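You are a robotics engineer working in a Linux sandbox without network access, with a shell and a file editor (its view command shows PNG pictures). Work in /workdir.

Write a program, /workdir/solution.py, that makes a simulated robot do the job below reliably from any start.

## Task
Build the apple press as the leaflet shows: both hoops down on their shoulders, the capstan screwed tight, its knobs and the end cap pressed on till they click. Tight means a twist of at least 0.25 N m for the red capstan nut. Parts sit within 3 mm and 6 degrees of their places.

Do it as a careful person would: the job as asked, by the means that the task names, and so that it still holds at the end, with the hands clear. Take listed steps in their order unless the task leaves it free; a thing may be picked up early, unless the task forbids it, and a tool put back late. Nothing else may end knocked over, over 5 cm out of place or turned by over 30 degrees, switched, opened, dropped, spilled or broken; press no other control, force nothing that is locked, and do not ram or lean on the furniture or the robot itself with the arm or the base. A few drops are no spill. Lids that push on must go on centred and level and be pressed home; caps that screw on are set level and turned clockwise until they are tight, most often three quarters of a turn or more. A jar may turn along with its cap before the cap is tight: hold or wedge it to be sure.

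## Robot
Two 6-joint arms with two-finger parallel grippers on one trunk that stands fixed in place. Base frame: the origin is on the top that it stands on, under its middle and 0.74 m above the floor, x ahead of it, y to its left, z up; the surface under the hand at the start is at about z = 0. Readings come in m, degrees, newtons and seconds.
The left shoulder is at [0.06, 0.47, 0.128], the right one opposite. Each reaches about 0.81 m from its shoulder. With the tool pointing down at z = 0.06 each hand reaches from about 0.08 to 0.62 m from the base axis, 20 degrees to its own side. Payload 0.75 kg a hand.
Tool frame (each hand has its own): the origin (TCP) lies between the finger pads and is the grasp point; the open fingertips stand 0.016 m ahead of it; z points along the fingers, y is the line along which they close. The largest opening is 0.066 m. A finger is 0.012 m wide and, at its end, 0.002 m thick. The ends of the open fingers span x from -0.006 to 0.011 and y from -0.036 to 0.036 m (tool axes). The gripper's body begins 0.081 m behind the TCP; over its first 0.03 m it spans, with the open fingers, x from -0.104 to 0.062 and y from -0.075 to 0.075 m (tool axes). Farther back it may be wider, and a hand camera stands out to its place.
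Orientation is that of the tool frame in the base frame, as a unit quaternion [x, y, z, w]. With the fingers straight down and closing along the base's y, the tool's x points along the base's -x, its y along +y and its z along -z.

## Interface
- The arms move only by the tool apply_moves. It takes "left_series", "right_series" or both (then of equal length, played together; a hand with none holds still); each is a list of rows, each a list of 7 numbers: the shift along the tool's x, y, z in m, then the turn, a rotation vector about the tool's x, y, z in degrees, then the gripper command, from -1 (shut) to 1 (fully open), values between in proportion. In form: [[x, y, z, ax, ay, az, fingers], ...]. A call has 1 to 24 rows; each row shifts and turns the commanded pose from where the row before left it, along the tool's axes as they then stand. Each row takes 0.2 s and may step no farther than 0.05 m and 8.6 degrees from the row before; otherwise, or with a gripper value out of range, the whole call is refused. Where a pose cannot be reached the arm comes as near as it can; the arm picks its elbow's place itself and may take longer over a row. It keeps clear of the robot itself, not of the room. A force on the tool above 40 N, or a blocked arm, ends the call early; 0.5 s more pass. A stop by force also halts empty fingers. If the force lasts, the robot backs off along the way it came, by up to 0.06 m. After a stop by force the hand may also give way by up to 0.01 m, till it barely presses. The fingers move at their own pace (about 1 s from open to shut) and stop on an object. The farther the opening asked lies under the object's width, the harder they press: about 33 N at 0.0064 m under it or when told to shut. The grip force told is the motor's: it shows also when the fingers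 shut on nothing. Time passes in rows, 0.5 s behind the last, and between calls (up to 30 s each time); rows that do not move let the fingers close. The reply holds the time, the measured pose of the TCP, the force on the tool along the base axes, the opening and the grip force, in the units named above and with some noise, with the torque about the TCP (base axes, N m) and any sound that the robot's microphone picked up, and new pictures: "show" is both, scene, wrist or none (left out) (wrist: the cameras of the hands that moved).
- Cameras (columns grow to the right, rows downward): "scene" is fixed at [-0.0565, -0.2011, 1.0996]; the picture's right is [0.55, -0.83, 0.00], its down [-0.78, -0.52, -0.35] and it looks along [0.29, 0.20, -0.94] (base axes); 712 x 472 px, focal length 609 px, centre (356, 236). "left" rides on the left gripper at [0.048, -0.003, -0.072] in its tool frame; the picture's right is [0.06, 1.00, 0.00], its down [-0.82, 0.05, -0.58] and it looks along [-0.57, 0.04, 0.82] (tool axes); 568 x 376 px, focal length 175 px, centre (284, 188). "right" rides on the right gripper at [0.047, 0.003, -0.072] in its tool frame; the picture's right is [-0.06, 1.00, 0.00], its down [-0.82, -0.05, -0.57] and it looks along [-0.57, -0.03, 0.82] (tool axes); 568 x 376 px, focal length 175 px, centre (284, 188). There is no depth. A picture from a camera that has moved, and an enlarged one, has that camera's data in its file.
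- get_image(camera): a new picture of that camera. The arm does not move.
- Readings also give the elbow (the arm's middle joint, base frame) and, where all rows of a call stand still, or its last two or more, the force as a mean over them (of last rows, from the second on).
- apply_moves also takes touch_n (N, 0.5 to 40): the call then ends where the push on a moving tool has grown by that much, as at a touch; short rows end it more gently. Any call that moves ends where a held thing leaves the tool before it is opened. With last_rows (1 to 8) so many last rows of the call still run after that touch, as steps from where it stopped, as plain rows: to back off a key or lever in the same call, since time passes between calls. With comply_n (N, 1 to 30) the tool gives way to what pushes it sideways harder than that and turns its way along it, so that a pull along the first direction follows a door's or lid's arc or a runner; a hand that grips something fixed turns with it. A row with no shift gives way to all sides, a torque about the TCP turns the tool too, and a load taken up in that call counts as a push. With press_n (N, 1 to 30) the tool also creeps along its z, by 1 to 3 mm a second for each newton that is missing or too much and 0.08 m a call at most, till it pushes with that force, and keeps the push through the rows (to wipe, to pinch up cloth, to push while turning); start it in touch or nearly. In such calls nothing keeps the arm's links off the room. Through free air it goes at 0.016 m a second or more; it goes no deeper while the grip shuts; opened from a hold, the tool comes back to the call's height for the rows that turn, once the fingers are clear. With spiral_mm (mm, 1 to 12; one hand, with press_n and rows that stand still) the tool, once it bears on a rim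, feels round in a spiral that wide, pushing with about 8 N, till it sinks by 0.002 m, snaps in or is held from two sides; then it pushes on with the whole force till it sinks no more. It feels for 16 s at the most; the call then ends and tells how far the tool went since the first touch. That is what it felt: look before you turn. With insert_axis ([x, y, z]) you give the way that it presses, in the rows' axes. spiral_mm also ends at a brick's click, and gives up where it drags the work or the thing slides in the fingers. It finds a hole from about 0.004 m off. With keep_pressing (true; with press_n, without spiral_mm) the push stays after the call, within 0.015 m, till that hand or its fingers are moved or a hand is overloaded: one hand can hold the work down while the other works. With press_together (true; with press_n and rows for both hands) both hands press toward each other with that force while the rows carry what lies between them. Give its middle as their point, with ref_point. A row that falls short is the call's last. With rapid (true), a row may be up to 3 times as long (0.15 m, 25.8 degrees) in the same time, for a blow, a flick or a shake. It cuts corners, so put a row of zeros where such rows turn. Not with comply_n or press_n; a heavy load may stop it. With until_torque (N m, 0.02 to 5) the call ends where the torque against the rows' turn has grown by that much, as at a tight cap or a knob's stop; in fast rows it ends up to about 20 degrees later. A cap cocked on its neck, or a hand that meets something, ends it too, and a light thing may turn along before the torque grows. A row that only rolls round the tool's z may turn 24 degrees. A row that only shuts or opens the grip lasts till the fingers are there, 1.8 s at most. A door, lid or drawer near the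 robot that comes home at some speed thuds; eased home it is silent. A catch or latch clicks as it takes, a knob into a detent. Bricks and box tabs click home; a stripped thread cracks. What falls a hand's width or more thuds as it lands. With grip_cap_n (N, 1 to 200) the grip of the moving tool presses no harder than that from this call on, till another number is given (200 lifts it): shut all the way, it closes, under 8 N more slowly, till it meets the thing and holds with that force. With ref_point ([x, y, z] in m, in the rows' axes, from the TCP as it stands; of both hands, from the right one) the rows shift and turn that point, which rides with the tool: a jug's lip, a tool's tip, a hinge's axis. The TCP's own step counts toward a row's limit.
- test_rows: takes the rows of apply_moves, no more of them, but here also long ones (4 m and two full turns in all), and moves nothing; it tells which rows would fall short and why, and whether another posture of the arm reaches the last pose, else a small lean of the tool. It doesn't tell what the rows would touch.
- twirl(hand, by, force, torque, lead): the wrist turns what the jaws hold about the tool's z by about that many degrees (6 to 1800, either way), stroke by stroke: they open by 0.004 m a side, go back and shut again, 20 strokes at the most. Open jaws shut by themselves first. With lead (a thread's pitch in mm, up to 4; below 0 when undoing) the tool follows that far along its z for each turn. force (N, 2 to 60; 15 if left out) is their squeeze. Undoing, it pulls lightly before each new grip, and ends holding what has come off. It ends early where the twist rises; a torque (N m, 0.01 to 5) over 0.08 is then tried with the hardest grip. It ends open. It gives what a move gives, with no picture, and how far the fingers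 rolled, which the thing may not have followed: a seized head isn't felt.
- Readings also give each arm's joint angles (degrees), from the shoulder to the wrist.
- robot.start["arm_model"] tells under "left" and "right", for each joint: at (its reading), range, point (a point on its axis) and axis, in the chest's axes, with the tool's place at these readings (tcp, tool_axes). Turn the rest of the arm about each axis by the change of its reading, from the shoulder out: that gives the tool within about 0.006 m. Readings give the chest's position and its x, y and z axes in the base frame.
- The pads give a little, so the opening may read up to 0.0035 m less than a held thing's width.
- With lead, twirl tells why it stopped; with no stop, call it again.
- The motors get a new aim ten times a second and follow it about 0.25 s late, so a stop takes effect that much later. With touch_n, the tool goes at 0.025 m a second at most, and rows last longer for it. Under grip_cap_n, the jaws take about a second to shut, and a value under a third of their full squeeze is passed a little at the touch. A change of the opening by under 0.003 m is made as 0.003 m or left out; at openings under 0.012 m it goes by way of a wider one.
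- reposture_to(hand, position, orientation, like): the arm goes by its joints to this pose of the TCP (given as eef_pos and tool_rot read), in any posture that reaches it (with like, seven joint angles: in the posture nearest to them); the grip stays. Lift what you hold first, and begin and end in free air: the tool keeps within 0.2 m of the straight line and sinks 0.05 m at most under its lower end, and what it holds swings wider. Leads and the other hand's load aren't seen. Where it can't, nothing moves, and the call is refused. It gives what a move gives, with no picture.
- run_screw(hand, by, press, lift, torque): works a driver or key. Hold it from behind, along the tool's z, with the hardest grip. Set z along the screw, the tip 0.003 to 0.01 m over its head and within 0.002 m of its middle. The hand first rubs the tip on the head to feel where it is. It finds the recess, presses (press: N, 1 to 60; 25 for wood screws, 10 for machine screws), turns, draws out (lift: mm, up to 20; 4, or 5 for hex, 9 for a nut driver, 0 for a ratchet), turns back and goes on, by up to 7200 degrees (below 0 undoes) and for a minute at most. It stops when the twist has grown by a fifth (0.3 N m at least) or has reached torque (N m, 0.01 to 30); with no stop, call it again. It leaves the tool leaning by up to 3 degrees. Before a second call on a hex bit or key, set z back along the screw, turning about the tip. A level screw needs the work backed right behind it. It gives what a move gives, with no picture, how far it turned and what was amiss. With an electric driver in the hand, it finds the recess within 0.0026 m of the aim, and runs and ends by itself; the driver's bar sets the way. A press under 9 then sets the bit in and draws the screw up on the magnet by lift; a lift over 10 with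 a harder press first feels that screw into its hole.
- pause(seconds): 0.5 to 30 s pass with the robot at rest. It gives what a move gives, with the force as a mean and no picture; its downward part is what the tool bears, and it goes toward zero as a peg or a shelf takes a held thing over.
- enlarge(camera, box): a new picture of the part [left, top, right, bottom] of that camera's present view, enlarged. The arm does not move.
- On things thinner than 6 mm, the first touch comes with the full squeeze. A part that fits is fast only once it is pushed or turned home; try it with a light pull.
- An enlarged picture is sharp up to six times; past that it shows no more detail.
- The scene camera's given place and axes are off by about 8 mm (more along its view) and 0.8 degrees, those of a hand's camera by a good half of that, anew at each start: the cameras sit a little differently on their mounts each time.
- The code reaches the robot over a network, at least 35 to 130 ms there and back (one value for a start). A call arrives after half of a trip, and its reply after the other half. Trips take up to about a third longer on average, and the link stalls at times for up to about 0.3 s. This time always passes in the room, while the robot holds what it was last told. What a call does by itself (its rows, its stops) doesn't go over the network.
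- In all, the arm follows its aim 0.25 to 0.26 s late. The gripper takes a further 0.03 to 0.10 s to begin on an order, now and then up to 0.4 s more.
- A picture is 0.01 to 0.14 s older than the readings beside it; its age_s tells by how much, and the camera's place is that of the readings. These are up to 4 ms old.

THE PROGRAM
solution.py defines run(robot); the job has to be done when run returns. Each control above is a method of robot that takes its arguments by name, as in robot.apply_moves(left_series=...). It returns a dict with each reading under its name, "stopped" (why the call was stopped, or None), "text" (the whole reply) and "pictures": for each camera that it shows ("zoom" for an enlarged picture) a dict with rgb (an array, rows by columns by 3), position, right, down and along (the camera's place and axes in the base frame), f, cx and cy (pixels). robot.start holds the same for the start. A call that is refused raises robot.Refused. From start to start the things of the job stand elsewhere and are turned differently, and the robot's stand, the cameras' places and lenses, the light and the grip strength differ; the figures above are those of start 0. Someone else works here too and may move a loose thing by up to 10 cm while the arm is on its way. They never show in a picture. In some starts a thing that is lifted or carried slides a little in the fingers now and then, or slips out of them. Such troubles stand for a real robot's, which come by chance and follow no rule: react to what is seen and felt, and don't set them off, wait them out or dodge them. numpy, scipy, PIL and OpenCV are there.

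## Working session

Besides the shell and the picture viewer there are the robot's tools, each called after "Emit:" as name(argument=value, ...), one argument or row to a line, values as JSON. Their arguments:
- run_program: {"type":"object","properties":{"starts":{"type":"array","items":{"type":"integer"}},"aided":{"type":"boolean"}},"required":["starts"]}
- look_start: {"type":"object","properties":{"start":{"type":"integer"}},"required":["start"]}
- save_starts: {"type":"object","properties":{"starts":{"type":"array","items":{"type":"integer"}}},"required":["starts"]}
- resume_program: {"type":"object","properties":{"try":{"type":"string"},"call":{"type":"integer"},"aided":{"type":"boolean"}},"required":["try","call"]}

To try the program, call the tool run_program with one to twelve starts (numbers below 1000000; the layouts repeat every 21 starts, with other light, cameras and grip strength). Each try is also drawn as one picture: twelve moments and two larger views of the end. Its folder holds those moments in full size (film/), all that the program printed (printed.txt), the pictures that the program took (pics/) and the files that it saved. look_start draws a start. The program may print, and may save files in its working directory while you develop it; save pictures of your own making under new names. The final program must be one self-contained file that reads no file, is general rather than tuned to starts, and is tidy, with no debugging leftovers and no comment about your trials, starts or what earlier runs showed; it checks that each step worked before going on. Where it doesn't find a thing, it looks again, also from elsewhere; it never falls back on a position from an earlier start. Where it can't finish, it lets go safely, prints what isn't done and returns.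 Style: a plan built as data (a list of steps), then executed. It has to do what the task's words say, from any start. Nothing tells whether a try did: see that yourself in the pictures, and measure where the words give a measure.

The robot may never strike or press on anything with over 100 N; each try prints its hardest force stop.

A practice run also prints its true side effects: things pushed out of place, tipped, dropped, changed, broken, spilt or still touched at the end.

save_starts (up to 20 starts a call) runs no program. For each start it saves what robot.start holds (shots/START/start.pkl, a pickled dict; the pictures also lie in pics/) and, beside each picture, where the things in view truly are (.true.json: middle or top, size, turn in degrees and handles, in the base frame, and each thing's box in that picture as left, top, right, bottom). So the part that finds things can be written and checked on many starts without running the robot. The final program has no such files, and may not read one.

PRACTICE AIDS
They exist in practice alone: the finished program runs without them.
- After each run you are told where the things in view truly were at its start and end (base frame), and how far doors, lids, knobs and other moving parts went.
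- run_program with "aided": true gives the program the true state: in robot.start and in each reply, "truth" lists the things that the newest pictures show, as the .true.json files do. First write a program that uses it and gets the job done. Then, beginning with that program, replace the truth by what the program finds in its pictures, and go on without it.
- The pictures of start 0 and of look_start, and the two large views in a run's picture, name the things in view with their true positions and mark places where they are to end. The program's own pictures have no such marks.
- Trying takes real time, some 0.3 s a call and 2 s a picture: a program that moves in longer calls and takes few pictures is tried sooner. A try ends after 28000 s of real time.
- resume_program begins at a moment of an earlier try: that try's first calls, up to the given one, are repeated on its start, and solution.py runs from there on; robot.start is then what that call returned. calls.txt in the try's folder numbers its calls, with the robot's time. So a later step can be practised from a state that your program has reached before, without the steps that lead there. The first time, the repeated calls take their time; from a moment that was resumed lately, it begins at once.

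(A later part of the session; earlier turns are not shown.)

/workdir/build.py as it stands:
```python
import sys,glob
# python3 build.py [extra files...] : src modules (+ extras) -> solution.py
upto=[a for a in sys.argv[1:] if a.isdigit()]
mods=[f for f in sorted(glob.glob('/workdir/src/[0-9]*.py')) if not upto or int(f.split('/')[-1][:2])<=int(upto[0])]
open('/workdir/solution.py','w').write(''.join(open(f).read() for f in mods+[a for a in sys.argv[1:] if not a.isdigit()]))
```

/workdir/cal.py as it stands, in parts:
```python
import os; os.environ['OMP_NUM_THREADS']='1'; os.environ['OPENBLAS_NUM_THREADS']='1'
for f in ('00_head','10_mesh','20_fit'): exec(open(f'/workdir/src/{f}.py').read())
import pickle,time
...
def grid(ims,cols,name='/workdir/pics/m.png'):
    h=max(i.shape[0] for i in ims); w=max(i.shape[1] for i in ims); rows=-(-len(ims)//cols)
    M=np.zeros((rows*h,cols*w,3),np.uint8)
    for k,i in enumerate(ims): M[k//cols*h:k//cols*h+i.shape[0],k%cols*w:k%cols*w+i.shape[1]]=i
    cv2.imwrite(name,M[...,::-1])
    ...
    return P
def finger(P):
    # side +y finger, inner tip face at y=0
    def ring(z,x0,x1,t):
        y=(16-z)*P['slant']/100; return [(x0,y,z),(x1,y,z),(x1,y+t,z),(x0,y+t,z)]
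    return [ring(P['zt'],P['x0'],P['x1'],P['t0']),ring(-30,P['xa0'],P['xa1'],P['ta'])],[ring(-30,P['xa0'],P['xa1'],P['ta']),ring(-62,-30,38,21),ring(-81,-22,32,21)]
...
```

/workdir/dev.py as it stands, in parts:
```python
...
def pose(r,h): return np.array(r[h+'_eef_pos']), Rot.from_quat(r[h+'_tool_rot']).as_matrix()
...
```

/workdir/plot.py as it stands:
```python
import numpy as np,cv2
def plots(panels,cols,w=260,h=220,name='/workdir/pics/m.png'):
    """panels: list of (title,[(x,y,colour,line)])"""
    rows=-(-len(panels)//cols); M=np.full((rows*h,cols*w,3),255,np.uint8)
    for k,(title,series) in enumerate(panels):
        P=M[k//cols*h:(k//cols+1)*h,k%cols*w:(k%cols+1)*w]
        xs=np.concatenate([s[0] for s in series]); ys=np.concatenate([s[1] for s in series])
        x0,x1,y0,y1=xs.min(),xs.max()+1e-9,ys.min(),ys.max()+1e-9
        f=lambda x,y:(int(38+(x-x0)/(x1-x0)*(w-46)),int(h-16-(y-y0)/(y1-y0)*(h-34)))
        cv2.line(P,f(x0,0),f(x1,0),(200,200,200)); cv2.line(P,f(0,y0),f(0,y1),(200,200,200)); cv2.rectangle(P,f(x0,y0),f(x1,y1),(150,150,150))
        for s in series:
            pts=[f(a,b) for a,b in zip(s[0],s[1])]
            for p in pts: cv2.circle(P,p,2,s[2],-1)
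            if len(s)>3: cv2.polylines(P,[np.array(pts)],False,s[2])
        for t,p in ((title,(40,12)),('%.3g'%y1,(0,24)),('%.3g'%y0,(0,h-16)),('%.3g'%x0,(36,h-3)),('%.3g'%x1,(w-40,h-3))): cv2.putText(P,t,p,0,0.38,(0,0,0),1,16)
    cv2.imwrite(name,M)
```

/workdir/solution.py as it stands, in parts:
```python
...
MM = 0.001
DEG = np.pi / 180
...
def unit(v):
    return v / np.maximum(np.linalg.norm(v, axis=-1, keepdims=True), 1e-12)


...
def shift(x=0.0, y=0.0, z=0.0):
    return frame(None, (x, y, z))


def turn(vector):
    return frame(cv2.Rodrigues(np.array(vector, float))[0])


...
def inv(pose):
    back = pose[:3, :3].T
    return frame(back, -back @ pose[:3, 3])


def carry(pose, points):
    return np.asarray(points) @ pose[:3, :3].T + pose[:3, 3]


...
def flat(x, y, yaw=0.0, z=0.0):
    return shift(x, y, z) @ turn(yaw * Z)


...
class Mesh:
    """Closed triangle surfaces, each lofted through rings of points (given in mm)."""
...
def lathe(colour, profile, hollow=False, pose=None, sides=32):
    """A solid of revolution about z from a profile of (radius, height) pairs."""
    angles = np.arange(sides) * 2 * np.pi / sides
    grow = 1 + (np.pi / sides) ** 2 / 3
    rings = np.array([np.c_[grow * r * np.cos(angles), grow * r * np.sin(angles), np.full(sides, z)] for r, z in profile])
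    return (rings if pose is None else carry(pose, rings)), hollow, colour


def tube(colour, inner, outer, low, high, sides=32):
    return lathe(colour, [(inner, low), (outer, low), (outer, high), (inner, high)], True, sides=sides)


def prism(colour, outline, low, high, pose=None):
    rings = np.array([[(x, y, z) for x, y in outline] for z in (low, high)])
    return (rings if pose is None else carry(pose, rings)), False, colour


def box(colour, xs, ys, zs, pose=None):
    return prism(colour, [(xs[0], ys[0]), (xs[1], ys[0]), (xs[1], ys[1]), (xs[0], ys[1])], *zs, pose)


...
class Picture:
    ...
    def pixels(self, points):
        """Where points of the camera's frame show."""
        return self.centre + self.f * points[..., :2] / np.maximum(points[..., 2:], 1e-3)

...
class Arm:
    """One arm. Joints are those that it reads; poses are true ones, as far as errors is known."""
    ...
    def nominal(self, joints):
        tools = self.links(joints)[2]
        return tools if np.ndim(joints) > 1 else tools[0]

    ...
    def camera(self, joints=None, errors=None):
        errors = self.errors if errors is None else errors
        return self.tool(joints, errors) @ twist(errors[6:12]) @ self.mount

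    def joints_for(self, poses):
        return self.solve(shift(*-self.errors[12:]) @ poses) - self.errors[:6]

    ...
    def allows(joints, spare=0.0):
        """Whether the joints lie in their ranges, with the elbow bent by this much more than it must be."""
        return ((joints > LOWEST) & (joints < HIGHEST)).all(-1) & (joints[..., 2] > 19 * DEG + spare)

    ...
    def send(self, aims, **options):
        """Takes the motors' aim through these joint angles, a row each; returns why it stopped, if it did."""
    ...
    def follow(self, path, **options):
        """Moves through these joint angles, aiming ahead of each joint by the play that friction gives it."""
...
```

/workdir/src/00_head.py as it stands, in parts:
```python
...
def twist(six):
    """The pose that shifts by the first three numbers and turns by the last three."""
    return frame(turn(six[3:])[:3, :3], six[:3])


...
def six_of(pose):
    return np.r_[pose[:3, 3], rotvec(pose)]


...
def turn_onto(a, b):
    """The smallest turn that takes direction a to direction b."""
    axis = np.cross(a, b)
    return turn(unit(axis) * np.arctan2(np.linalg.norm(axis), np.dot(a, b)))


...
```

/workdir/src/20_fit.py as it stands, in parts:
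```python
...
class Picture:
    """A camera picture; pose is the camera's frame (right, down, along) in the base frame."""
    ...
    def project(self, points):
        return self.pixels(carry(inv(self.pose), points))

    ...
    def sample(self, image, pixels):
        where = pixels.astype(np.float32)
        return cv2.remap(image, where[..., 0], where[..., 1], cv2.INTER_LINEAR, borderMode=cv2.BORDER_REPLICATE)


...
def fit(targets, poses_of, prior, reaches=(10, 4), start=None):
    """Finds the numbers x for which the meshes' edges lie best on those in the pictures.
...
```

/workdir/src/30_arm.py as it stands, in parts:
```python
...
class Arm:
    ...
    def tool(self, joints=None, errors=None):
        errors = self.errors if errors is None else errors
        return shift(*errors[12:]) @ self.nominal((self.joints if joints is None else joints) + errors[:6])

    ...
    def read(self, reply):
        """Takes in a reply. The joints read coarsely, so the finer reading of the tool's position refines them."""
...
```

```bash
cd /workdir
python3 - <<'E'
import pickle
print({k:round(float(v)*0.996,2) for k,v in pickle.load(open('/workdir/pan_cal.pkl','rb'))[0].items()})
E
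cat > src/25_parts.py <<'E'


# ---------------------------------------------------------------- the parts (sizes in mm)

FLOOR, RIM, SPINDLE_TOP, BASKET = 24.3, 42.8, 172.0, 46.0


def pan_mesh():
    solids = [lathe('red', [(88, 19), (91.7, 21.7), (91.7, 38.8), (87.6, 38.8), (87.6, FLOOR), (69.8, FLOOR), (69.8, RIM),
                            (66.2, RIM), (66.2, FLOOR), (5.5, FLOOR), (5.5, 69)], sides=40),
              lathe('steel', [(5.9, 69), (5.9, 164), (4.8, SPINDLE_TOP)], sides=16),
              lathe('red', [(6.7, 88), (6.7, 112)], pose=shift(z=27) @ turn(-90 * DEG * Y), sides=16)]
    for k in range(8):
        solids.append(box('red', (42.5, 45.3), (-17.3, 17.3), (FLOOR, RIM), turn(k * 45 * DEG * Z)))
        solids.append(prism('red', [(43.6, 0), (64.4, -8.6), (64.4, 8.6)], FLOOR, 41.9, turn((k + 0.5) * 45 * DEG * Z)))
    return Mesh(*solids)


def stave_mesh():
    """Its origin is the foot of the flat face, and x points out of the basket."""
    def ring(radius, z, half=16.1):
        return [(0, half, z), (0, -half, z)] + [(np.sqrt(radius ** 2 - y ** 2) - BASKET, y, z) for y in np.linspace(-half, half, 7)]

    steps = [(64.8, 0), (64.8, 31), (60.3, 31.05), (60.3, 73), (56, 73.05), (56, 91), (51.8, 97)]
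    return Mesh(([ring(*step) for step in steps], False, 'oak'))


def capstan_mesh():
    arm = [(52.2 + 8.4 * np.cos(a), 8.4 * np.sin(a)) for a in np.linspace(-90, 90, 7) * DEG] + [(10, 8.4), (10, -8.4)]
    solids = [tube('red', 6.5, 15.5, 0, 20, 24)]
    for side in (np.eye(4), turn(np.pi * Z)):
        solids.append(prism('red', arm, 7.2, 15.9, side))
        solids.append(lathe('steel', [(3.95, 15.9), (3.95, 30.3), (2.5, 32)], pose=side @ shift(52.1), sides=12))
    return Mesh(*solids)


def finger_mesh(opening, whole=True):
    """Both fingers in the tool's frame: their wedges and, if whole, the loops that hide part of the view."""
    solids = []
    for side in (1, -1):
        rings = []
        for back in (0, 70):
            low, high, z = -1.9 - 0.343 * back, 8.4 + 0.195 * back, 14.7 - back
            inner = opening / MM / 2 - 0.15 + 0.092 * back
            outer = inner + 0.5 + 0.356 * back
            rings.append([(low, side * inner, z), (high, side * inner, z), (high, side * outer, z), (low, side * outer, z)])
        solids.append((rings, False, 'black'))
        if whole:
            solids.append(box('black', (10, 33), side * (opening / MM / 2 + np.array([3, 30])), (-62, -41)))
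    return Mesh(*solids)


PAN = pan_mesh()
E
cat > x/logdata.py <<'E'

import pickle
from scipy.optimize import least_squares
LOG=[]
def zoomed(robot,camera,lens,pixels,margin=8):
    low,high=pixels.min(0)-margin,pixels.max(0)+margin
    half=lens.size/2*np.clip(((high-low)/lens.size).max(),1/6,1)
    mid=np.clip((low+high)/2,half,lens.size-half)
    return robot.enlarge(camera=camera,box=[float(v) for v in np.r_[mid-half,mid+half]])['pictures']['zoom']
def aiming(point,place,spin,off=0.2):
    way=unit(point-place); base=turn(np.arctan2(way[1],way[0])*Z)@turn(np.arccos(way[2])*Y)
    return shift(*place)@base@turn(spin*Z)@turn(np.arctan(off)*Y)
def run(robot):
    np.set_printoptions(precision=2,suppress=True,linewidth=200)
    L,R=Arm(robot,'left'),Arm(robot,'right')
    def jgo(a,q,**k):
        ps=a.nominal(np.linspace(a.joints,q,30)); n=int(max(np.linalg.norm(np.diff(ps[:,:3,3],axis=0),axis=1).sum()/0.03,np.abs(q-a.joints).sum()/(7*DEG)))+1
        return a.follow(np.linspace(a.joints,q,n+1)[1:],**k)
    def park(a): jgo(a,np.radians([-65,-22,101,0,101,0]))
    def log(tag,a,pic,**k): LOG.append(dict(tag=tag,side=a and a.side,pic=pic,q=a and a.joints,opening=a and a.opening,**k))
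    for a in (L,R): jgo(a,a.joints-np.radians([0,12,-4,0,0,0])); park(a)
    r=robot.get_image(camera='scene'); log('scene',None,r['pictures']['scene'],truth=r['truth'])
    t=[t for t in r['truth'] if 'pan' in t['name']][0]; pan=flat(*t['centre'][:2],(t['yaw']+90)*DEG)@shift(0.0105)
    for i,j in itertools.product(range(4),range(4)):
        log('tile',None,robot.enlarge(camera='scene',box=[178*i,118*j,178*i+178,118*j+118])['pictures']['zoom'])
    for a in (L,R):
        for o in (0.03,0.066):
            a.fingers=o; a.send([a.aim]*4)
            log('fingers',a,zoomed(robot,a.side,a.lens,a.lens.pixels(carry(inv(a.mount),np.array([[0,.04,.018],[0,-.04,.018],[-.01,0,-.01]])))))
        u=unit((pan[:3,3]-a.shoulder)*[1,1,0]); target=pan[:3,3]+0.04*Z
        for az,d,z,spin in ((0,.22,.24,0),(35,.2,.2,70),(35,.09,.25,140),(0,.06,.24,-30),(-40,.1,.25,-140),(-35,.2,.21,-70),(0,.3,.17,30),(10,.12,.3,0)):
            place=pan[:3,3]-d*carry(turn(a.sign*az*DEG*Z),u)+z*Z
            q=a.joints_for(aiming(target,place,a.sign*spin*DEG))
            if not a.allows(q): print('no',az,d,z,spin,q/DEG); continue
            jgo(a,q)
            px=a.lens.pixels(carry(inv(a.camera())@pan,PAN.points))
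            log('pan',a,zoomed(robot,a.side,a.lens,px,22))
        for p in ((0.42,0.22),(0.42,0.42),(0.2,0.28),(0.1,0.2)):
            p=np.array([p[0],-a.sign*p[1],0]); u=unit((p-a.shoulder)*[1,1,0])
            q=a.joints_for(shift(*(p-0.05*u+0.24*Z))@turn(np.arctan2(u[1],u[0])*Z)@turn(190*DEG*Y))
            if not a.allows(q): print('no',p,q/DEG); continue
            jgo(a,q); log('over',a,robot.enlarge(camera=a.side,box=[94,0,474,252])['pictures']['zoom'])
        park(a)
    pickle.dump((robot.start,LOG),open('log.pkl','wb'))
E
python3 build.py x/logdata.py
```

```text
{'ch': 7.98, 'fi': 24.82, 'ri': 87.57, 'floor': 23.49, 'rimz': 38.11, 'low': 19.92, 'lr': 87.65, 'mid': 21.58, 'wi': 66.15, 'wo': 69.74, 'wz': 42.18, 'sr0': 5.49, 'sz0': 68.63, 'sr': 5.87, 'st': 4.76, 'pr': 6.7, 'pl': 111.87, 'pz': 26.83, 'oi': 42.45, 'oo': 45.31, 'oz': 42.05, 'hw': 16.68, 'wl': 22.54, 'gz': 41.2}
```

Emit:
run_program(
  starts=[1,2,5],
  aided=true,
)

```text
start 1: the program ran to its end; ended at 186 s after 96 calls; force stops 0; side effects: none; picture: runs/012_start1/film.png
truly, at the start (base frame, m): red press pan middle [0.345, -0.04, 0.086], turned -90.0 degrees; oak stave middle [0.548, 0.325, 0.049], turned -148.0 degrees; oak stave middle [0.364, 0.126, 0.049], turned -125.0 degrees; oak stave middle [0.121, 0.12, 0.049], turned 62.0 degrees; oak stave middle [0.45, -0.113, 0.016], turned 159.0 degrees; oak stave middle [0.354, 0.409, 0.049], turned -1.0 degrees; oak stave middle [0.261, 0.237, 0.057], turned -122.0 degrees; oak stave middle [0.158, -0.114, 0.049], turned -174.0 degrees; oak stave middle [0.125, 0.266, 0.049], turned 2.0 degrees; steel drain plate middle [0.147, -0.208, 0.009], turned 159.0 degrees; black hoop middle [0.292,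 -0.431, 0.009], turned -42.0 degrees; silver hoop middle [0.407, 0.243, 0.007], turned -97.0 degrees; wooden press plate middle [0.401, -0.207, 0.014], turned -87.0 degrees; round beech block middle [0.051, 0.132, 0.014], turned -35.0 degrees; round beech block middle [0.522, -0.004, 0.014], turned -178.0 degrees; brass thrust washer middle [0.51, -0.078, 0.005], turned -17.0 degrees
truly, at the end (base frame, m): red press pan middle [0.345, -0.04, 0.086], turned -90.0 degrees; oak stave middle [0.548, 0.325, 0.049], turned -148.0 degrees; oak stave middle [0.364, 0.126, 0.049], turned -125.0 degrees; oak stave middle [0.121, 0.12, 0.049], turned 62.0 degrees; oak stave middle [0.45, -0.113, 0.016], turned 159.0 degrees; oak stave middle [0.354, 0.409, 0.049], turned -1.0 degrees; oak stave middle [0.261, 0.237, 0.057], turned -122.0 degrees; oak stave middle [0.158, -0.114, 0.049], turned -174.0 degrees; oak stave middle [0.125, 0.266, 0.049], turned 2.0 degrees; steel drain plate middle [0.147, -0.208, 0.009], turned 159.0 degrees; black hoop middle [0.292, -0.431, 0.009], turned -42.0 degrees; silver hoop middle [0.407, 0.243, 0.007], turned -97.0 degrees; wooden press plate middle [0.401, -0.207, 0.014], turned -87.0 degrees; round beech block middle [0.051, 0.132, 0.014], turned -35.0 degrees; round beech block middle [0.522, -0.004, 0.014], turned -178.0 degrees; brass thrust washer middle [0.51, -0.078, 0.005], turned -17.0 degrees

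start 2: the program ran to its end; ended at 179 s after 94 calls; force stops 0; side effects: none; picture: runs/012_start2/film.png
truly, at the start (base frame, m): red press pan middle [0.345, 0.06, 0.086], turned -90.0 degrees; oak stave middle [0.341, 0.466, 0.049], turned -132.0 degrees; oak stave middle [0.423, 0.41, 0.049], turned 31.0 degrees; oak stave middle [0.522, 0.177, 0.049], turned -155.0 degrees; oak stave middle [0.191, 0.078, 0.049], turned -27.0 degrees; oak stave middle [0.061, 0.222, 0.049], turned 118.0 degrees; oak stave middle [0.09, 0.0, 0.049], turned 117.0 degrees; oak stave middle [0.357, 0.342, 0.049], turned -179.0 degrees; steel drain plate middle [0.217, -0.116, 0.009], turned -72.0 degrees; black hoop middle [0.307, -0.354, 0.009], turned -143.0 degrees; silver hoop middle [0.46, 0.279, 0.007], turned 83.0 degrees; wooden press plate middle [0.375, -0.191, 0.014], turned 109.0 degrees; round beech block middle [0.141, 0.177, 0.014], turned 33.0 degrees; round beech block middle [0.517, 0.002, 0.014], turned -174.0 degrees; brass thrust washer middle [0.333, -0.073, 0.005], turned -32.0 degrees; red capstan nut middle [0.491, -0.287, 0.016], turned 73.0 degrees
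truly, at the end (base frame, m): red press pan middle [0.345, 0.06, 0.086], turned -90.0 degrees; oak stave middle [0.341, 0.466, 0.049], turned -132.0 degrees; oak stave middle [0.423, 0.41, 0.049], turned 31.0 degrees; oak stave middle [0.522, 0.177, 0.049], turned -155.0 degrees; oak stave middle [0.191, 0.078, 0.049], turned -27.0 degrees; oak stave middle [0.061, 0.222, 0.049], turned 118.0 degrees; oak stave middle [0.218, 0.498, 0.049], turned 41.0 degrees; oak stave middle [0.09, 0.0, 0.049], turned 117.0 degrees; oak stave middle [0.357, 0.342, 0.049], turned -179.0 degrees; steel drain plate middle [0.217, -0.116, 0.009], turned -72.0 degrees; black hoop middle [0.307, -0.354, 0.009], turned -143.0 degrees; silver hoop middle [0.46, 0.279, 0.007], turned 83.0 degrees; wooden press plate middle [0.375, -0.191, 0.014], turned 109.0 degrees; round beech block middle [0.141, 0.177, 0.014], turned 33.0 degrees; round beech block middle [0.517, 0.002, 0.014], turned -174.0 degrees; brass thrust washer middle [0.333, -0.073, 0.005], turned -32.0 degrees
no 0 0.06 0.24 -30 [nan nan nan nan nan nan]

start 5: the program ran to its end; ended at 176 s after 93 calls; force stops 0; side effects: none; picture: runs/012_start5/film.png
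truly, at the start (base frame, m): red press pan middle [0.351, 0.061, 0.086], turned -91.0 degrees; oak stave middle [0.458, 0.472, 0.049], turned 52.0 degrees; oak stave middle [0.219, 0.27, 0.057], turned -90.0 degrees; oak stave middle [0.133, 0.265, 0.049], turned -114.0 degrees; oak stave middle [0.268, 0.495, 0.049], turned -50.0 degrees; oak stave middle [0.415, 0.219, 0.049], turned -7.0 degrees; oak stave middle [0.36, 0.201, 0.049], turned -160.0 degrees; oak stave middle [0.349, 0.485, 0.049], turned 44.0 degrees; steel drain plate middle [0.136, -0.069, 0.009], turned -33.0 degrees; black hoop middle [0.226, -0.354, 0.009], turned -92.0 degrees; silver hoop middle [0.428, 0.347, 0.007], turned -92.0 degrees; wooden press plate middle [0.27, -0.166, 0.014], turned 86.0 degrees; round beech block middle [0.033, 0.305, 0.014], turned 45.0 degrees; round beech block middle [0.495, 0.161, 0.014], turned -94.0 degrees; brass thrust washer middle [0.478, -0.119, 0.005], turned -126.0 degrees; red capstan nut middle [0.501, -0.22, 0.016], turned -109.0 degrees
truly, at the end (base frame, m): red press pan middle [0.351, 0.061, 0.086], turned -91.0 degrees; oak stave middle [0.458, 0.472, 0.049], turned 52.0 degrees; oak stave middle [0.219, 0.27, 0.057], turned -90.0 degrees; oak stave middle [0.133, 0.265, 0.049], turned -114.0 degrees; oak stave middle [0.268, 0.495, 0.049], turned -50.0 degrees; oak stave middle [0.415, 0.219, 0.049], turned -7.0 degrees; oak stave middle [0.36, 0.201, 0.049], turned -160.0 degrees; oak stave middle [0.349, 0.485, 0.049], turned 44.0 degrees; steel drain plate middle [0.136, -0.069, 0.009], turned -33.0 degrees; black hoop middle [0.226, -0.354, 0.009], turned -92.0 degrees; silver hoop middle [0.428, 0.347, 0.007], turned -92.0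 degrees; wooden press plate middle [0.27, -0.166, 0.014], turned 86.0 degrees; round beech block middle [0.033, 0.305, 0.014], turned 45.0 degrees; round beech block middle [0.495, 0.161, 0.014], turned -94.0 degrees; brass thrust washer middle [0.478, -0.119, 0.005], turned -126.0 degrees; red capstan nut middle [0.501, -0.22, 0.016], turned -109.0 degrees
no 0 0.06 0.24 -30 [nan nan nan nan nan nan]
```

```bash
cd /workdir && sed -i "s/for f in ('00_head','10_mesh','20_fit'): exec(open(f'\/workdir\/src\/{f}.py').read())/import glob\nfor f in sorted(glob.glob('\/workdir\/src\/[0-9]*.py')): exec(compile(open(f).read(),f,'exec'))/" cal.py && python3 - <<'E'
s=open('/workdir/cal.py').read(); s=s[:s.index('def finger(P):')]
s+='''def stitch(tiles):
    M=np.vstack([np.hstack([tiles[i*4+j]['rgb'] for i in range(4)]) for j in range(4)])
    return dict(tiles[0],rgb=M)
class Rb:
    def __init__(s,start): s.start=start
'''
open('/workdir/cal.py','w').write(s)
E
cat > t1.py <<'E'
from cal import *
st,L=pickle.load(open('runs/012_start1/log.pkl','rb'))
T=[e['pic'] for e in L if e['tag']=='tile']; print([(t['f'],t['cx'],t['cy']) for t in T[:6]])
M=stitch(T); cv2.imwrite('pics/m.png',cv2.resize(M['rgb'],None,fx=.6,fy=.6,interpolation=cv2.INTER_AREA)[...,::-1])
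E
python3 t1.py
```

```text
[(2239.6, 1424.0, 944.0), (2239.6, 1424.0, 472.0), (2239.6, 1424.0, 0.0), (2239.6, 1424.0, -472.0), (2239.6, 712.0, 944.0), (2239.6, 712.0, 472.0)]
```

View /workdir/pics/m.png

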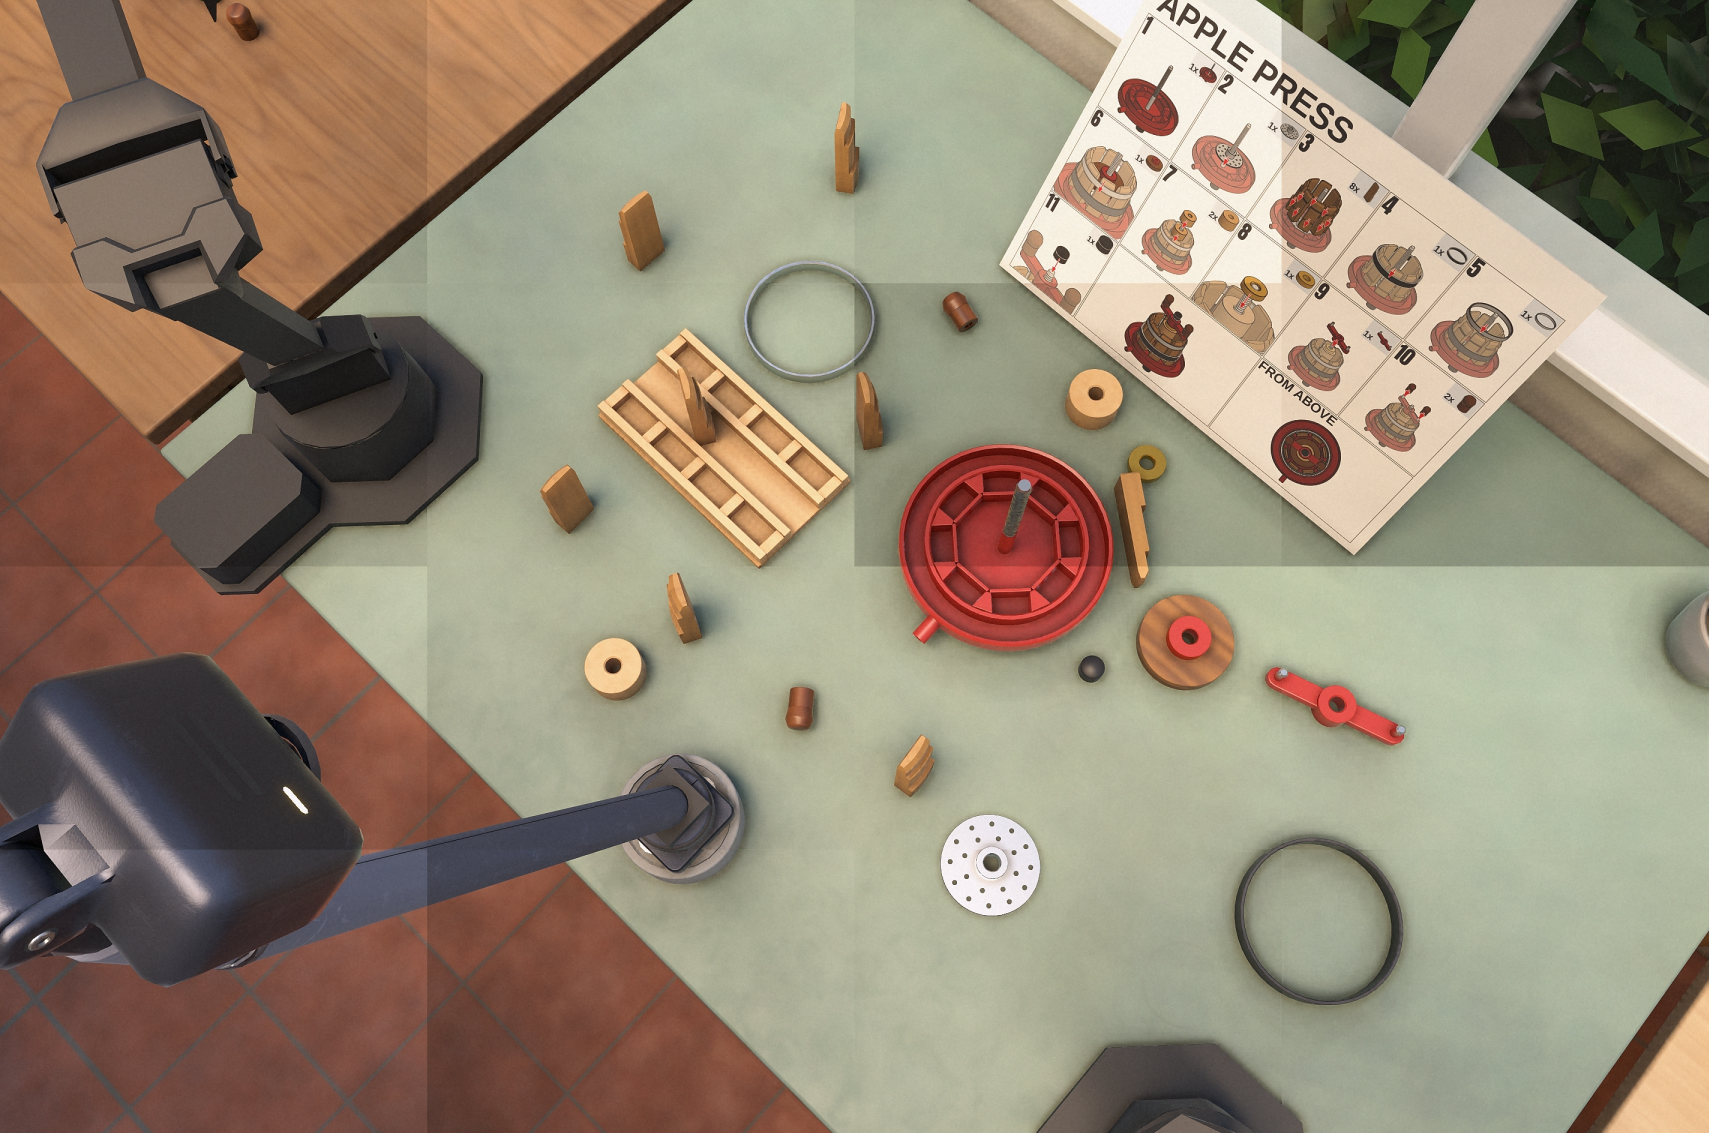

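```bash
cd /workdir && cat > prep.py <<'E'
# offline calibration of logged runs -> data/sN.pkl
from cal import *
import sys
from scipy.optimize import least_squares
def mosaic(full,tiles):
    out=[]
    for k,t in enumerate(tiles):
        i,j=divmod(k,4); ref=full['rgb'][118*j:118*j+118,178*i:178*i+178]
        out.append(dict(t,rgb=np.clip(t['rgb']*(ref.mean()/t['rgb'].mean()),0,255).astype(np.uint8)))
    return stitch(out)
def coarse(pic,T):
    im=pic.smooth; red=((im[...,0]>1.6*im[...,1])&(im[...,2]>0.75*im[...,1])&(im[...,0]>60)).astype(np.float32)
    m=np.zeros(red.shape,np.uint8); cv2.fillConvexPoly(m,cv2.convexHull(pic.pixels(carry(T,lathe('red',[(92,14),(92,34)])[0].reshape(-1,3)*MM)).astype(np.int32)),1)
    r=cv2.matchTemplate(cv2.copyMakeBorder(red-0.4,100,100,100,100,0,value=0),m.astype(np.float32),cv2.TM_CCORR); _,_,_,loc=cv2.minMaxLoc(r)
    c=pic.pixels(T[:3,3]); ray=lambda p: unit(np.r_[(p-pic.centre)/pic.f,1])
    return turn_onto(ray(c),ray(c+np.array(loc)-100))@T
os.makedirs('data',exist_ok=True)
for d in sys.argv[1:]:
    st,L=pickle.load(open(d+'/log.pkl','rb')); s=d.split('start')[1]
    A={h:Arm(Rb(st),h) for h in('left','right')}; truth=L[0]['truth']
    t=[t for t in truth if 'pan' in t['name']][0]; W=flat(*t['centre'][:2],(t['yaw']+90)*DEG)@shift(0.0105)
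    V=[]; M={}
    for h,a in A.items():
        es=[e for e in L if e['tag']=='fingers' and e['side']==h]
        F=fit([(Picture(e['pic']),finger_mesh(e['opening'],False),[]) for e in es],lambda x:[inv(twist(x)@a.mount)]*2,[.005]*3+[.008]*3,(60,30,12,5))
        M[h]=F; a.errors[6:12]=F.x; print(h,'fingers',(F.x[:3]/MM).round(1),(F.x[3:]/DEG).round(2),np.round(F.scores,2),(np.sqrt(np.diag(F.covariance))*1000).round(2))
        for e in L:
            if e['tag']=='pan' and e['side']==h:
                pic=Picture(e['pic']); pic.pose=a.camera(e['q']); T=coarse(pic,inv(pic.pose)@W)
                F=fit([(pic,PAN,[(finger_mesh(.066),inv(twist(a.errors[6:12])@a.mount))])],lambda x:[T@twist(x)],[.01]*3+[.05]*3,(24,12,6,3))
                V.append((h,e['q'],T@twist(F.x),F))
    print(np.round([v[3].score for v in V],2))
    def res(x):
        E={'left':x[:15],'right':x[15:30]}; P=W@flat(*x[30:]); o=[]
        for h,q,T,F in V:
            e=six_of(inv(P)@A[h].camera(q,E[h])@T); o.append(np.linalg.cholesky(np.linalg.inv(F.covariance+np.diag([.2*MM]*3+[.08*DEG]*3)**2)).T@e)
        for h in A: o+=[np.linalg.cholesky(np.linalg.inv(M[h].covariance)).T@(E[h][6:12]-M[h].x),E[h][:6]/.05,E[h][12:]/.004]
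        return np.concatenate(o+[x[30:]/[.02,.02,.1]])
    r=least_squares(res,np.zeros(33),loss='soft_l1',x_scale=.01); x=r.x
    print(s,'rms %.2f'%np.sqrt((r.fun[:6*len(V)]**2).mean()),'pan',x[30:]*1000)
    for k,(h,a) in enumerate(A.items()):
        a.errors=x[15*k:15*k+15]; q=[v[1] for v in V if v[0]==h][0]
        print(h,(a.errors[:6]/DEG).round(1),((a.errors[6:9]-M[h].x[:3])/MM).round(1),(a.errors[12:]/MM).round(1),'tcp err',((a.tool(q)-a.nominal(q))[:3,3]/MM).round(1))
    W=W@flat(*x[30:]); data=mosaic(L[0]['pic'],[e['pic'] for e in L if e['tag']=='tile']); pic=Picture(data)
    T=coarse(pic,inv(pic.told)@W); base=W@inv(T)
    F=fit([(pic,PAN,[])],lambda x:[inv(base@twist(x))@W],[.008]*3+[.014]*3,(16,8,4)); print('scene',F.score,six_of(inv(pic.told)@base@twist(F.x))*1000)
    out=[('scene',data,base@twist(F.x),None)]+[(e['side'],e['pic'],A[e['side']].camera(e['q']),inv(twist(A[e['side']].errors[6:12])@A[e['side']].mount)) for e in L if e['tag']=='over']
    pickle.dump(dict(pics=out,pan=W,truth=truth),open(f'data/s{s}.pkl','wb'))
E
python3 prep.py runs/012_start1 runs/012_start2 runs/012_start5
cat > t1.py <<'E'
from cal import *
ims=[]
for s in (1,2,5):
    D=pickle.load(open(f'data/s{s}.pkl','rb')); n,data,pose,_=D['pics'][0]; pic=Picture(data); pic.pose=pose
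    g=np.stack(np.meshgrid(np.arange(-.15,.9,.002),np.arange(.7,-.7,-.002)),-1); px=pic.project(np.dstack([g,np.zeros(g.shape[:2])])); im=pic.sample(pic.rgb,px)
    for v in np.arange(-.1,.9,.1): u=int((v+.15)/.002); im[::3,u]=255
    for v in np.arange(-.6,.7,.1): u=int((.7-v)/.002); im[u,::3]=255
    ims.append(im)
grid(ims,3)
E
python3 t1.py
```

```text
left fingers [-1.  -0.   2.4] [-0.16  0.33  0.38] [0.86 0.89] [0.07 0.05 0.18 2.76 3.85 2.74]
right fingers [-9.4 -0.3  3.7] [ 0.6  -0.03  0.4 ] [0.86 0.93] [0.06 0.04 0.18 2.53 3.76 2.62]
[0.71 0.71 0.75 0.75 0.77 0.7  0.71 0.73 0.6  0.63 0.7  0.71 0.7  0.62 0.63 0.67]
1 rms 1.02 pan [-2.475  2.373  4.826]
left [ 0.   0.2  0.1 -1.6  1.3 -1.1] [-0.   0.   0.1] [ 0.2 -0.9 -0.7] tcp err [ 1.9  4.3 -4.7]
right [ 1.  -0.1  0.2 -1.6 -0.9 -1.5] [-0.  -0.   0.1] [-0.1  0.8 -0.9] tcp err [0.2 3.  0.3]
scene 0.7012255320991947 [ 3.102 -0.738 -9.68  -4.208  0.01  -0.577]
left fingers [-7.3  6.8  1.2] [-0.64 -0.09  0.05] [0.79 0.87] [0.06 0.04 0.19 2.84 3.49 2.83]
right fingers [ 0.1  2.2 -5.2] [-0.11  0.34 -0.04] [0.76 0.84] [0.07 0.07 0.19 2.81 3.58 2.68]
[0.63 0.66 0.74 0.76 0.75 0.67 0.66 0.71 0.64 0.65 0.8  0.74 0.62 0.63 0.74]
2 rms 4.80 pan [  1.737  -1.542 -14.719]
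left [ 2.3  0.9 -1.5 -5.  -1.4 -2.5] [-0.3  0.   1.2] [-0.5  1.6 -2.3] tcp err [ 7.1 -6.   7.9]
right [-2.3 -0.2 -0.3  4.7  1.8  0.3] [-0.  -0.   0.1] [ 0.4 -1.5 -1.2] tcp err [ 0.9 -7.1 -1.5]
scene 0.7180324296559957 [-2.59  -7.375 14.346 -0.335 -3.012 17.371]
left fingers [-3.9 -0.4 -6.6] [-0.22  0.18 -0.16] [0.8  0.79] [0.06 0.05 0.19 2.55 3.28 2.33]
right fingers [-1.5  6.6 -2.3] [-0.48  0.28 -0.14] [0.77 0.82] [0.07 0.05 0.2  2.69 3.53 2.72]
[0.69 0.72 0.77 0.75 0.77 0.7  0.7  0.75 0.69 0.69 0.73 0.74 0.68 0.69 0.72]
5 rms 2.25 pan [-5.654 -1.922 16.572]
left [-1.1  0.4 -1.5  2.7  3.4  2.5] [-0.1  0.   0.2] [ 0.4  0.1 -3.7] tcp err [-4.2  2.6 -1.6]
right [ 1.5  0.4  0.1 -4.   0.4 -0.8] [-0.  0.  0.] [-0.2 -0.1 -1.8] tcp err [-0.4 -0.6 -5. ]
scene 0.7163188257460753 [  5.512  -0.442  -1.815 -13.514   1.625  -1.55 ]
```

View /workdir/pics/m.png

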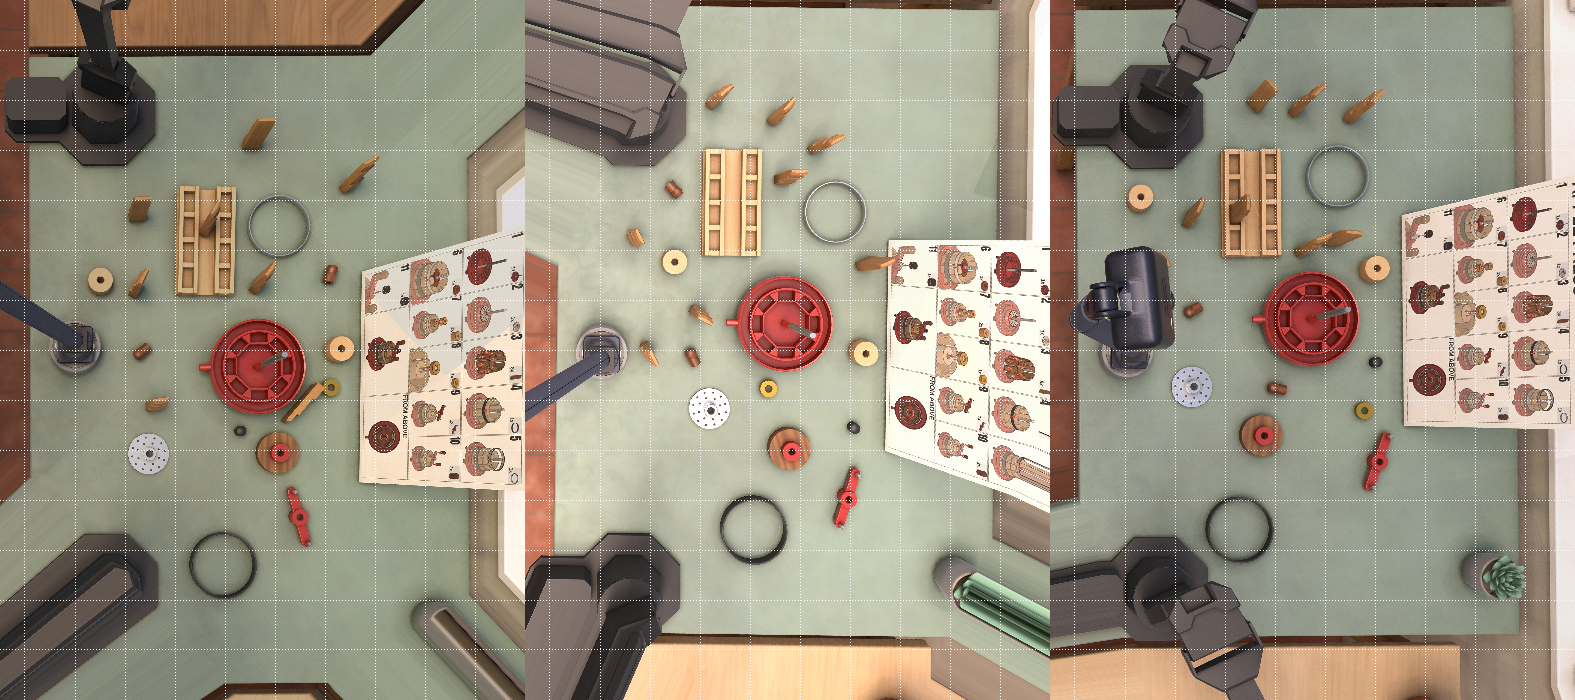

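```bash
cd /workdir && python3 - <<'E'
s=open('prep.py').read()
s=s.replace("    for k,(h,a) in enumerate(A.items()):\n","""    if os.environ.get('V'):
        for (h,q,T,F) in V:
            e=six_of(inv(W@flat(*x[30:]))@A[h].camera(q,x[:15] if h=='left' else x[15:30])@T); print(h,(q/DEG).round(0),(e[:3]/MM).round(1),(e[3:]/DEG).round(2),(np.sqrt(np.diag(F.covariance))*1000).round(1))
    for k,(h,a) in enumerate(A.items()):\n""")
open('prep.py','w').write(s)
E
V=1 python3 prep.py runs/012_start2 runs/012_start5 | grep -v fingers
```

```text
[0.63 0.66 0.74 0.76 0.75 0.67 0.66 0.71 0.64 0.65 0.8  0.74 0.62 0.63 0.74]
2 rms 4.80 pan [  1.737  -1.542 -14.719]
left [ 55. -36. 128.  -2.  54.   1.] [1.3 1.2 1.5] [-0.05 -0.26  0.09] [0.6 0.8 0.6 4.7 4.1 7.3]
left [ 12.  -2. 111.  49.  79. -26.] [ 2.8 -0.1  2.7] [-0.78  0.01 -0.2 ] [0.2 0.8 0.6 4.8 3.4 7.7]
left [33.  4. 86. 31. 78. 79.] [0.6 0.  1.1] [-0.7   0.1  -0.31] [0.2 0.2 0.4 3.  2.2 4.4]
left [ 57.  13.  72.  -6.  90. -26.] [ 0.1 -0.2 -0.5] [-0.2 -0.2  0.1] [0.2 0.2 0.4 4.2 3.4 4.6]
left [ 78.   7.  84. -35.  81. -72.] [-0.5 -0.2 -0.2] [-0.05 -0.71  0.02] [0.3 0.2 0.5 2.9 4.  5.1]
left [ 97.  -3. 109. -48.  81.  23.] [-0.3  0.2  1.4] [ 0.   -0.9   0.35] [0.8 0.4 0.6 3.5 4.5 5.5]
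left [ 23. -69. 162.  47.  47. -26.] [-2.8  7.3 -8.6] [ 1.05  0.94 -0.05] [ 0.9  1.2  0.6  3.6  3.4 10.6]
left [ 48.  -2.  81.   4.  89. -15.] [-0.1  0.3  0.1] [-0.17 -0.1   0.05] [0.3 0.4 0.6 5.4 4.  5.7]
right [ 61. -16. 113.  -1.  48.   0.] [0.5 0.7 0.1] [ 0.06  0.04 -0.19] [0.6 0.9 0.8 5.1 4.3 8.5]
right [ 28.  12.  94.  50.  75. -17.] [0.8 0.4 0.1] [ 0.27 -0.25  0.44] [0.3 0.8 0.6 4.8 3.9 7.9]
right [44. 26. 55. 29. 85. 88.] [-0.  -0.   0.4] [0.28 0.05 0.32] [0.2 0.3 0.5 3.9 2.8 5. ]
right [ 79.  28.  52. -33.  88. -81.] [-0.2 -0.1  0.1] [ 0.08 -0.11 -0.38] [0.3 0.2 0.5 3.3 3.6 5.2]
right [ 94.  13.  90. -48.  76.  13.] [ 0.6  1.  -0.4] [-0.01 -0.13 -0.48] [0.8 0.5 0.6 4.  4.7 7. ]
right [ 52. -37. 151.  59.  16. -33.] [-1.7  1.7 -1.8] [-0.32  0.31  0.46] [ 0.8  1.3  0.6  3.7  3.8 12.2]
right [ 57.  21.  49.   3.  98. -13.] [-0.1 -0.5 -0.1] [-0.06  0.09  0.01] [0.3 0.5 0.7 5.9 4.2 6.4]
left [ 2.3  0.9 -1.5 -5.  -1.4 -2.5] [-0.3  0.   1.2] [-0.5  1.6 -2.3] tcp err [ 7.1 -6.   7.9]
right [-2.3 -0.2 -0.3  4.7  1.8  0.3] [-0.  -0.   0.1] [ 0.4 -1.5 -1.2] tcp err [ 0.9 -7.1 -1.5]
scene 0.7180324296559957 [-2.59  -7.375 14.346 -0.335 -3.012 17.371]
[0.69 0.72 0.77 0.75 0.77 0.7  0.7  0.75 0.69 0.69 0.73 0.74 0.68 0.69 0.72]
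5 rms 2.25 pan [-5.654 -1.922 16.572]
left [ 54. -36. 127.  -1.  54.   1.] [1.  0.9 1. ] [ 0.13 -0.06  0.14] [0.6 0.8 0.7 4.7 4.3 7.5]
left [ 11.  -1. 111.  50.  79. -27.] [2.  0.1 3.1] [-0.38  0.06 -0.63] [0.2 0.9 0.7 5.2 3.5 7.8]
left [33.  5. 85. 31. 78. 80.] [0.4 0.2 1. ] [-0.16  0.01 -0.26] [0.2 0.3 0.5 3.8 2.7 4.9]
left [ 56.  13.  71.  -6.  89. -26.] [-0.   0.2 -0.5] [ 0.1  -0.18  0.14] [0.2 0.2 0.5 4.5 3.6 5.3]
left [ 77.   8.  84. -34.  81. -72.] [-0.6 -0.1 -0.3] [ 0.01 -0.65  0.53] [0.3 0.2 0.4 3.  3.6 5.3]
left [ 96.  -3. 109. -48.  81.  23.] [-0.1 -0.1  0.9] [-0.3  -0.66  0.72] [0.7 0.4 0.6 3.7 4.5 8. ]
left [ 26. -66. 161.  46.  43. -24.] [-4.5  1.1 -1.7] [ 0.36  0.5  -0.76] [ 0.9  1.2  0.6  3.6  3.8 10.5]
left [ 48.  -2.  80.   4.  90. -14.] [-0.   0.3  0.3] [ 0.08 -0.07  0.03] [0.3 0.5 0.7 5.7 4.2 6.1]
right [ 61. -15. 112.  -1.  48.   1.] [ 0.2  0.6 -0.8] [ 0.24 -0.1   0.02] [0.5 0.8 0.7 4.7 4.  8. ]
right [ 28.  13.  92.  50.  75. -16.] [-0.5  1.  -0. ] [0.68 0.23 0.26] [0.2 0.8 0.6 4.9 4.2 7.7]
right [44. 27. 53. 30. 85. 88.] [ 0.4  0.2 -0.2] [0.58 0.32 0.13] [0.2 0.2 0.4 3.1 2.2 4.2]
right [ 79.  29.  52. -33.  88. -81.] [0.1 0.6 0.1] [ 0.07 -0.19 -0.04] [0.3 0.2 0.5 3.2 4.1 6. ]
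right [ 93.  14.  89. -48.  76.  13.] [ 0.1  0.1 -0. ] [-0.02 -0.12 -0.23] [0.7 0.4 0.5 3.4 4.  6.3]
right [ 52. -36. 152.  62.  15. -36.] [ 1.   1.1 -0.3] [ 0.2  -0.09 -0.16] [ 0.8  1.3  0.6  3.7  3.5 12.1]
right [ 56.  23.  45.   3.  99. -13.] [ 0.   0.  -0.6] [0.24 0.2  0.02] [0.3 0.4 0.6 5.3 4.2 6.1]
left [-1.1  0.4 -1.5  2.7  3.4  2.5] [-0.1  0.   0.2] [ 0.4  0.1 -3.7] tcp err [-4.2  2.6 -1.6]
right [ 1.5  0.4  0.1 -4.   0.4 -0.8] [-0.  0.  0.] [-0.2 -0.1 -1.8] tcp err [-0.4 -0.6 -5. ]
scene 0.7163188257460753 [  5.512  -0.442  -1.815 -13.514   1.625  -1.55 ]
```

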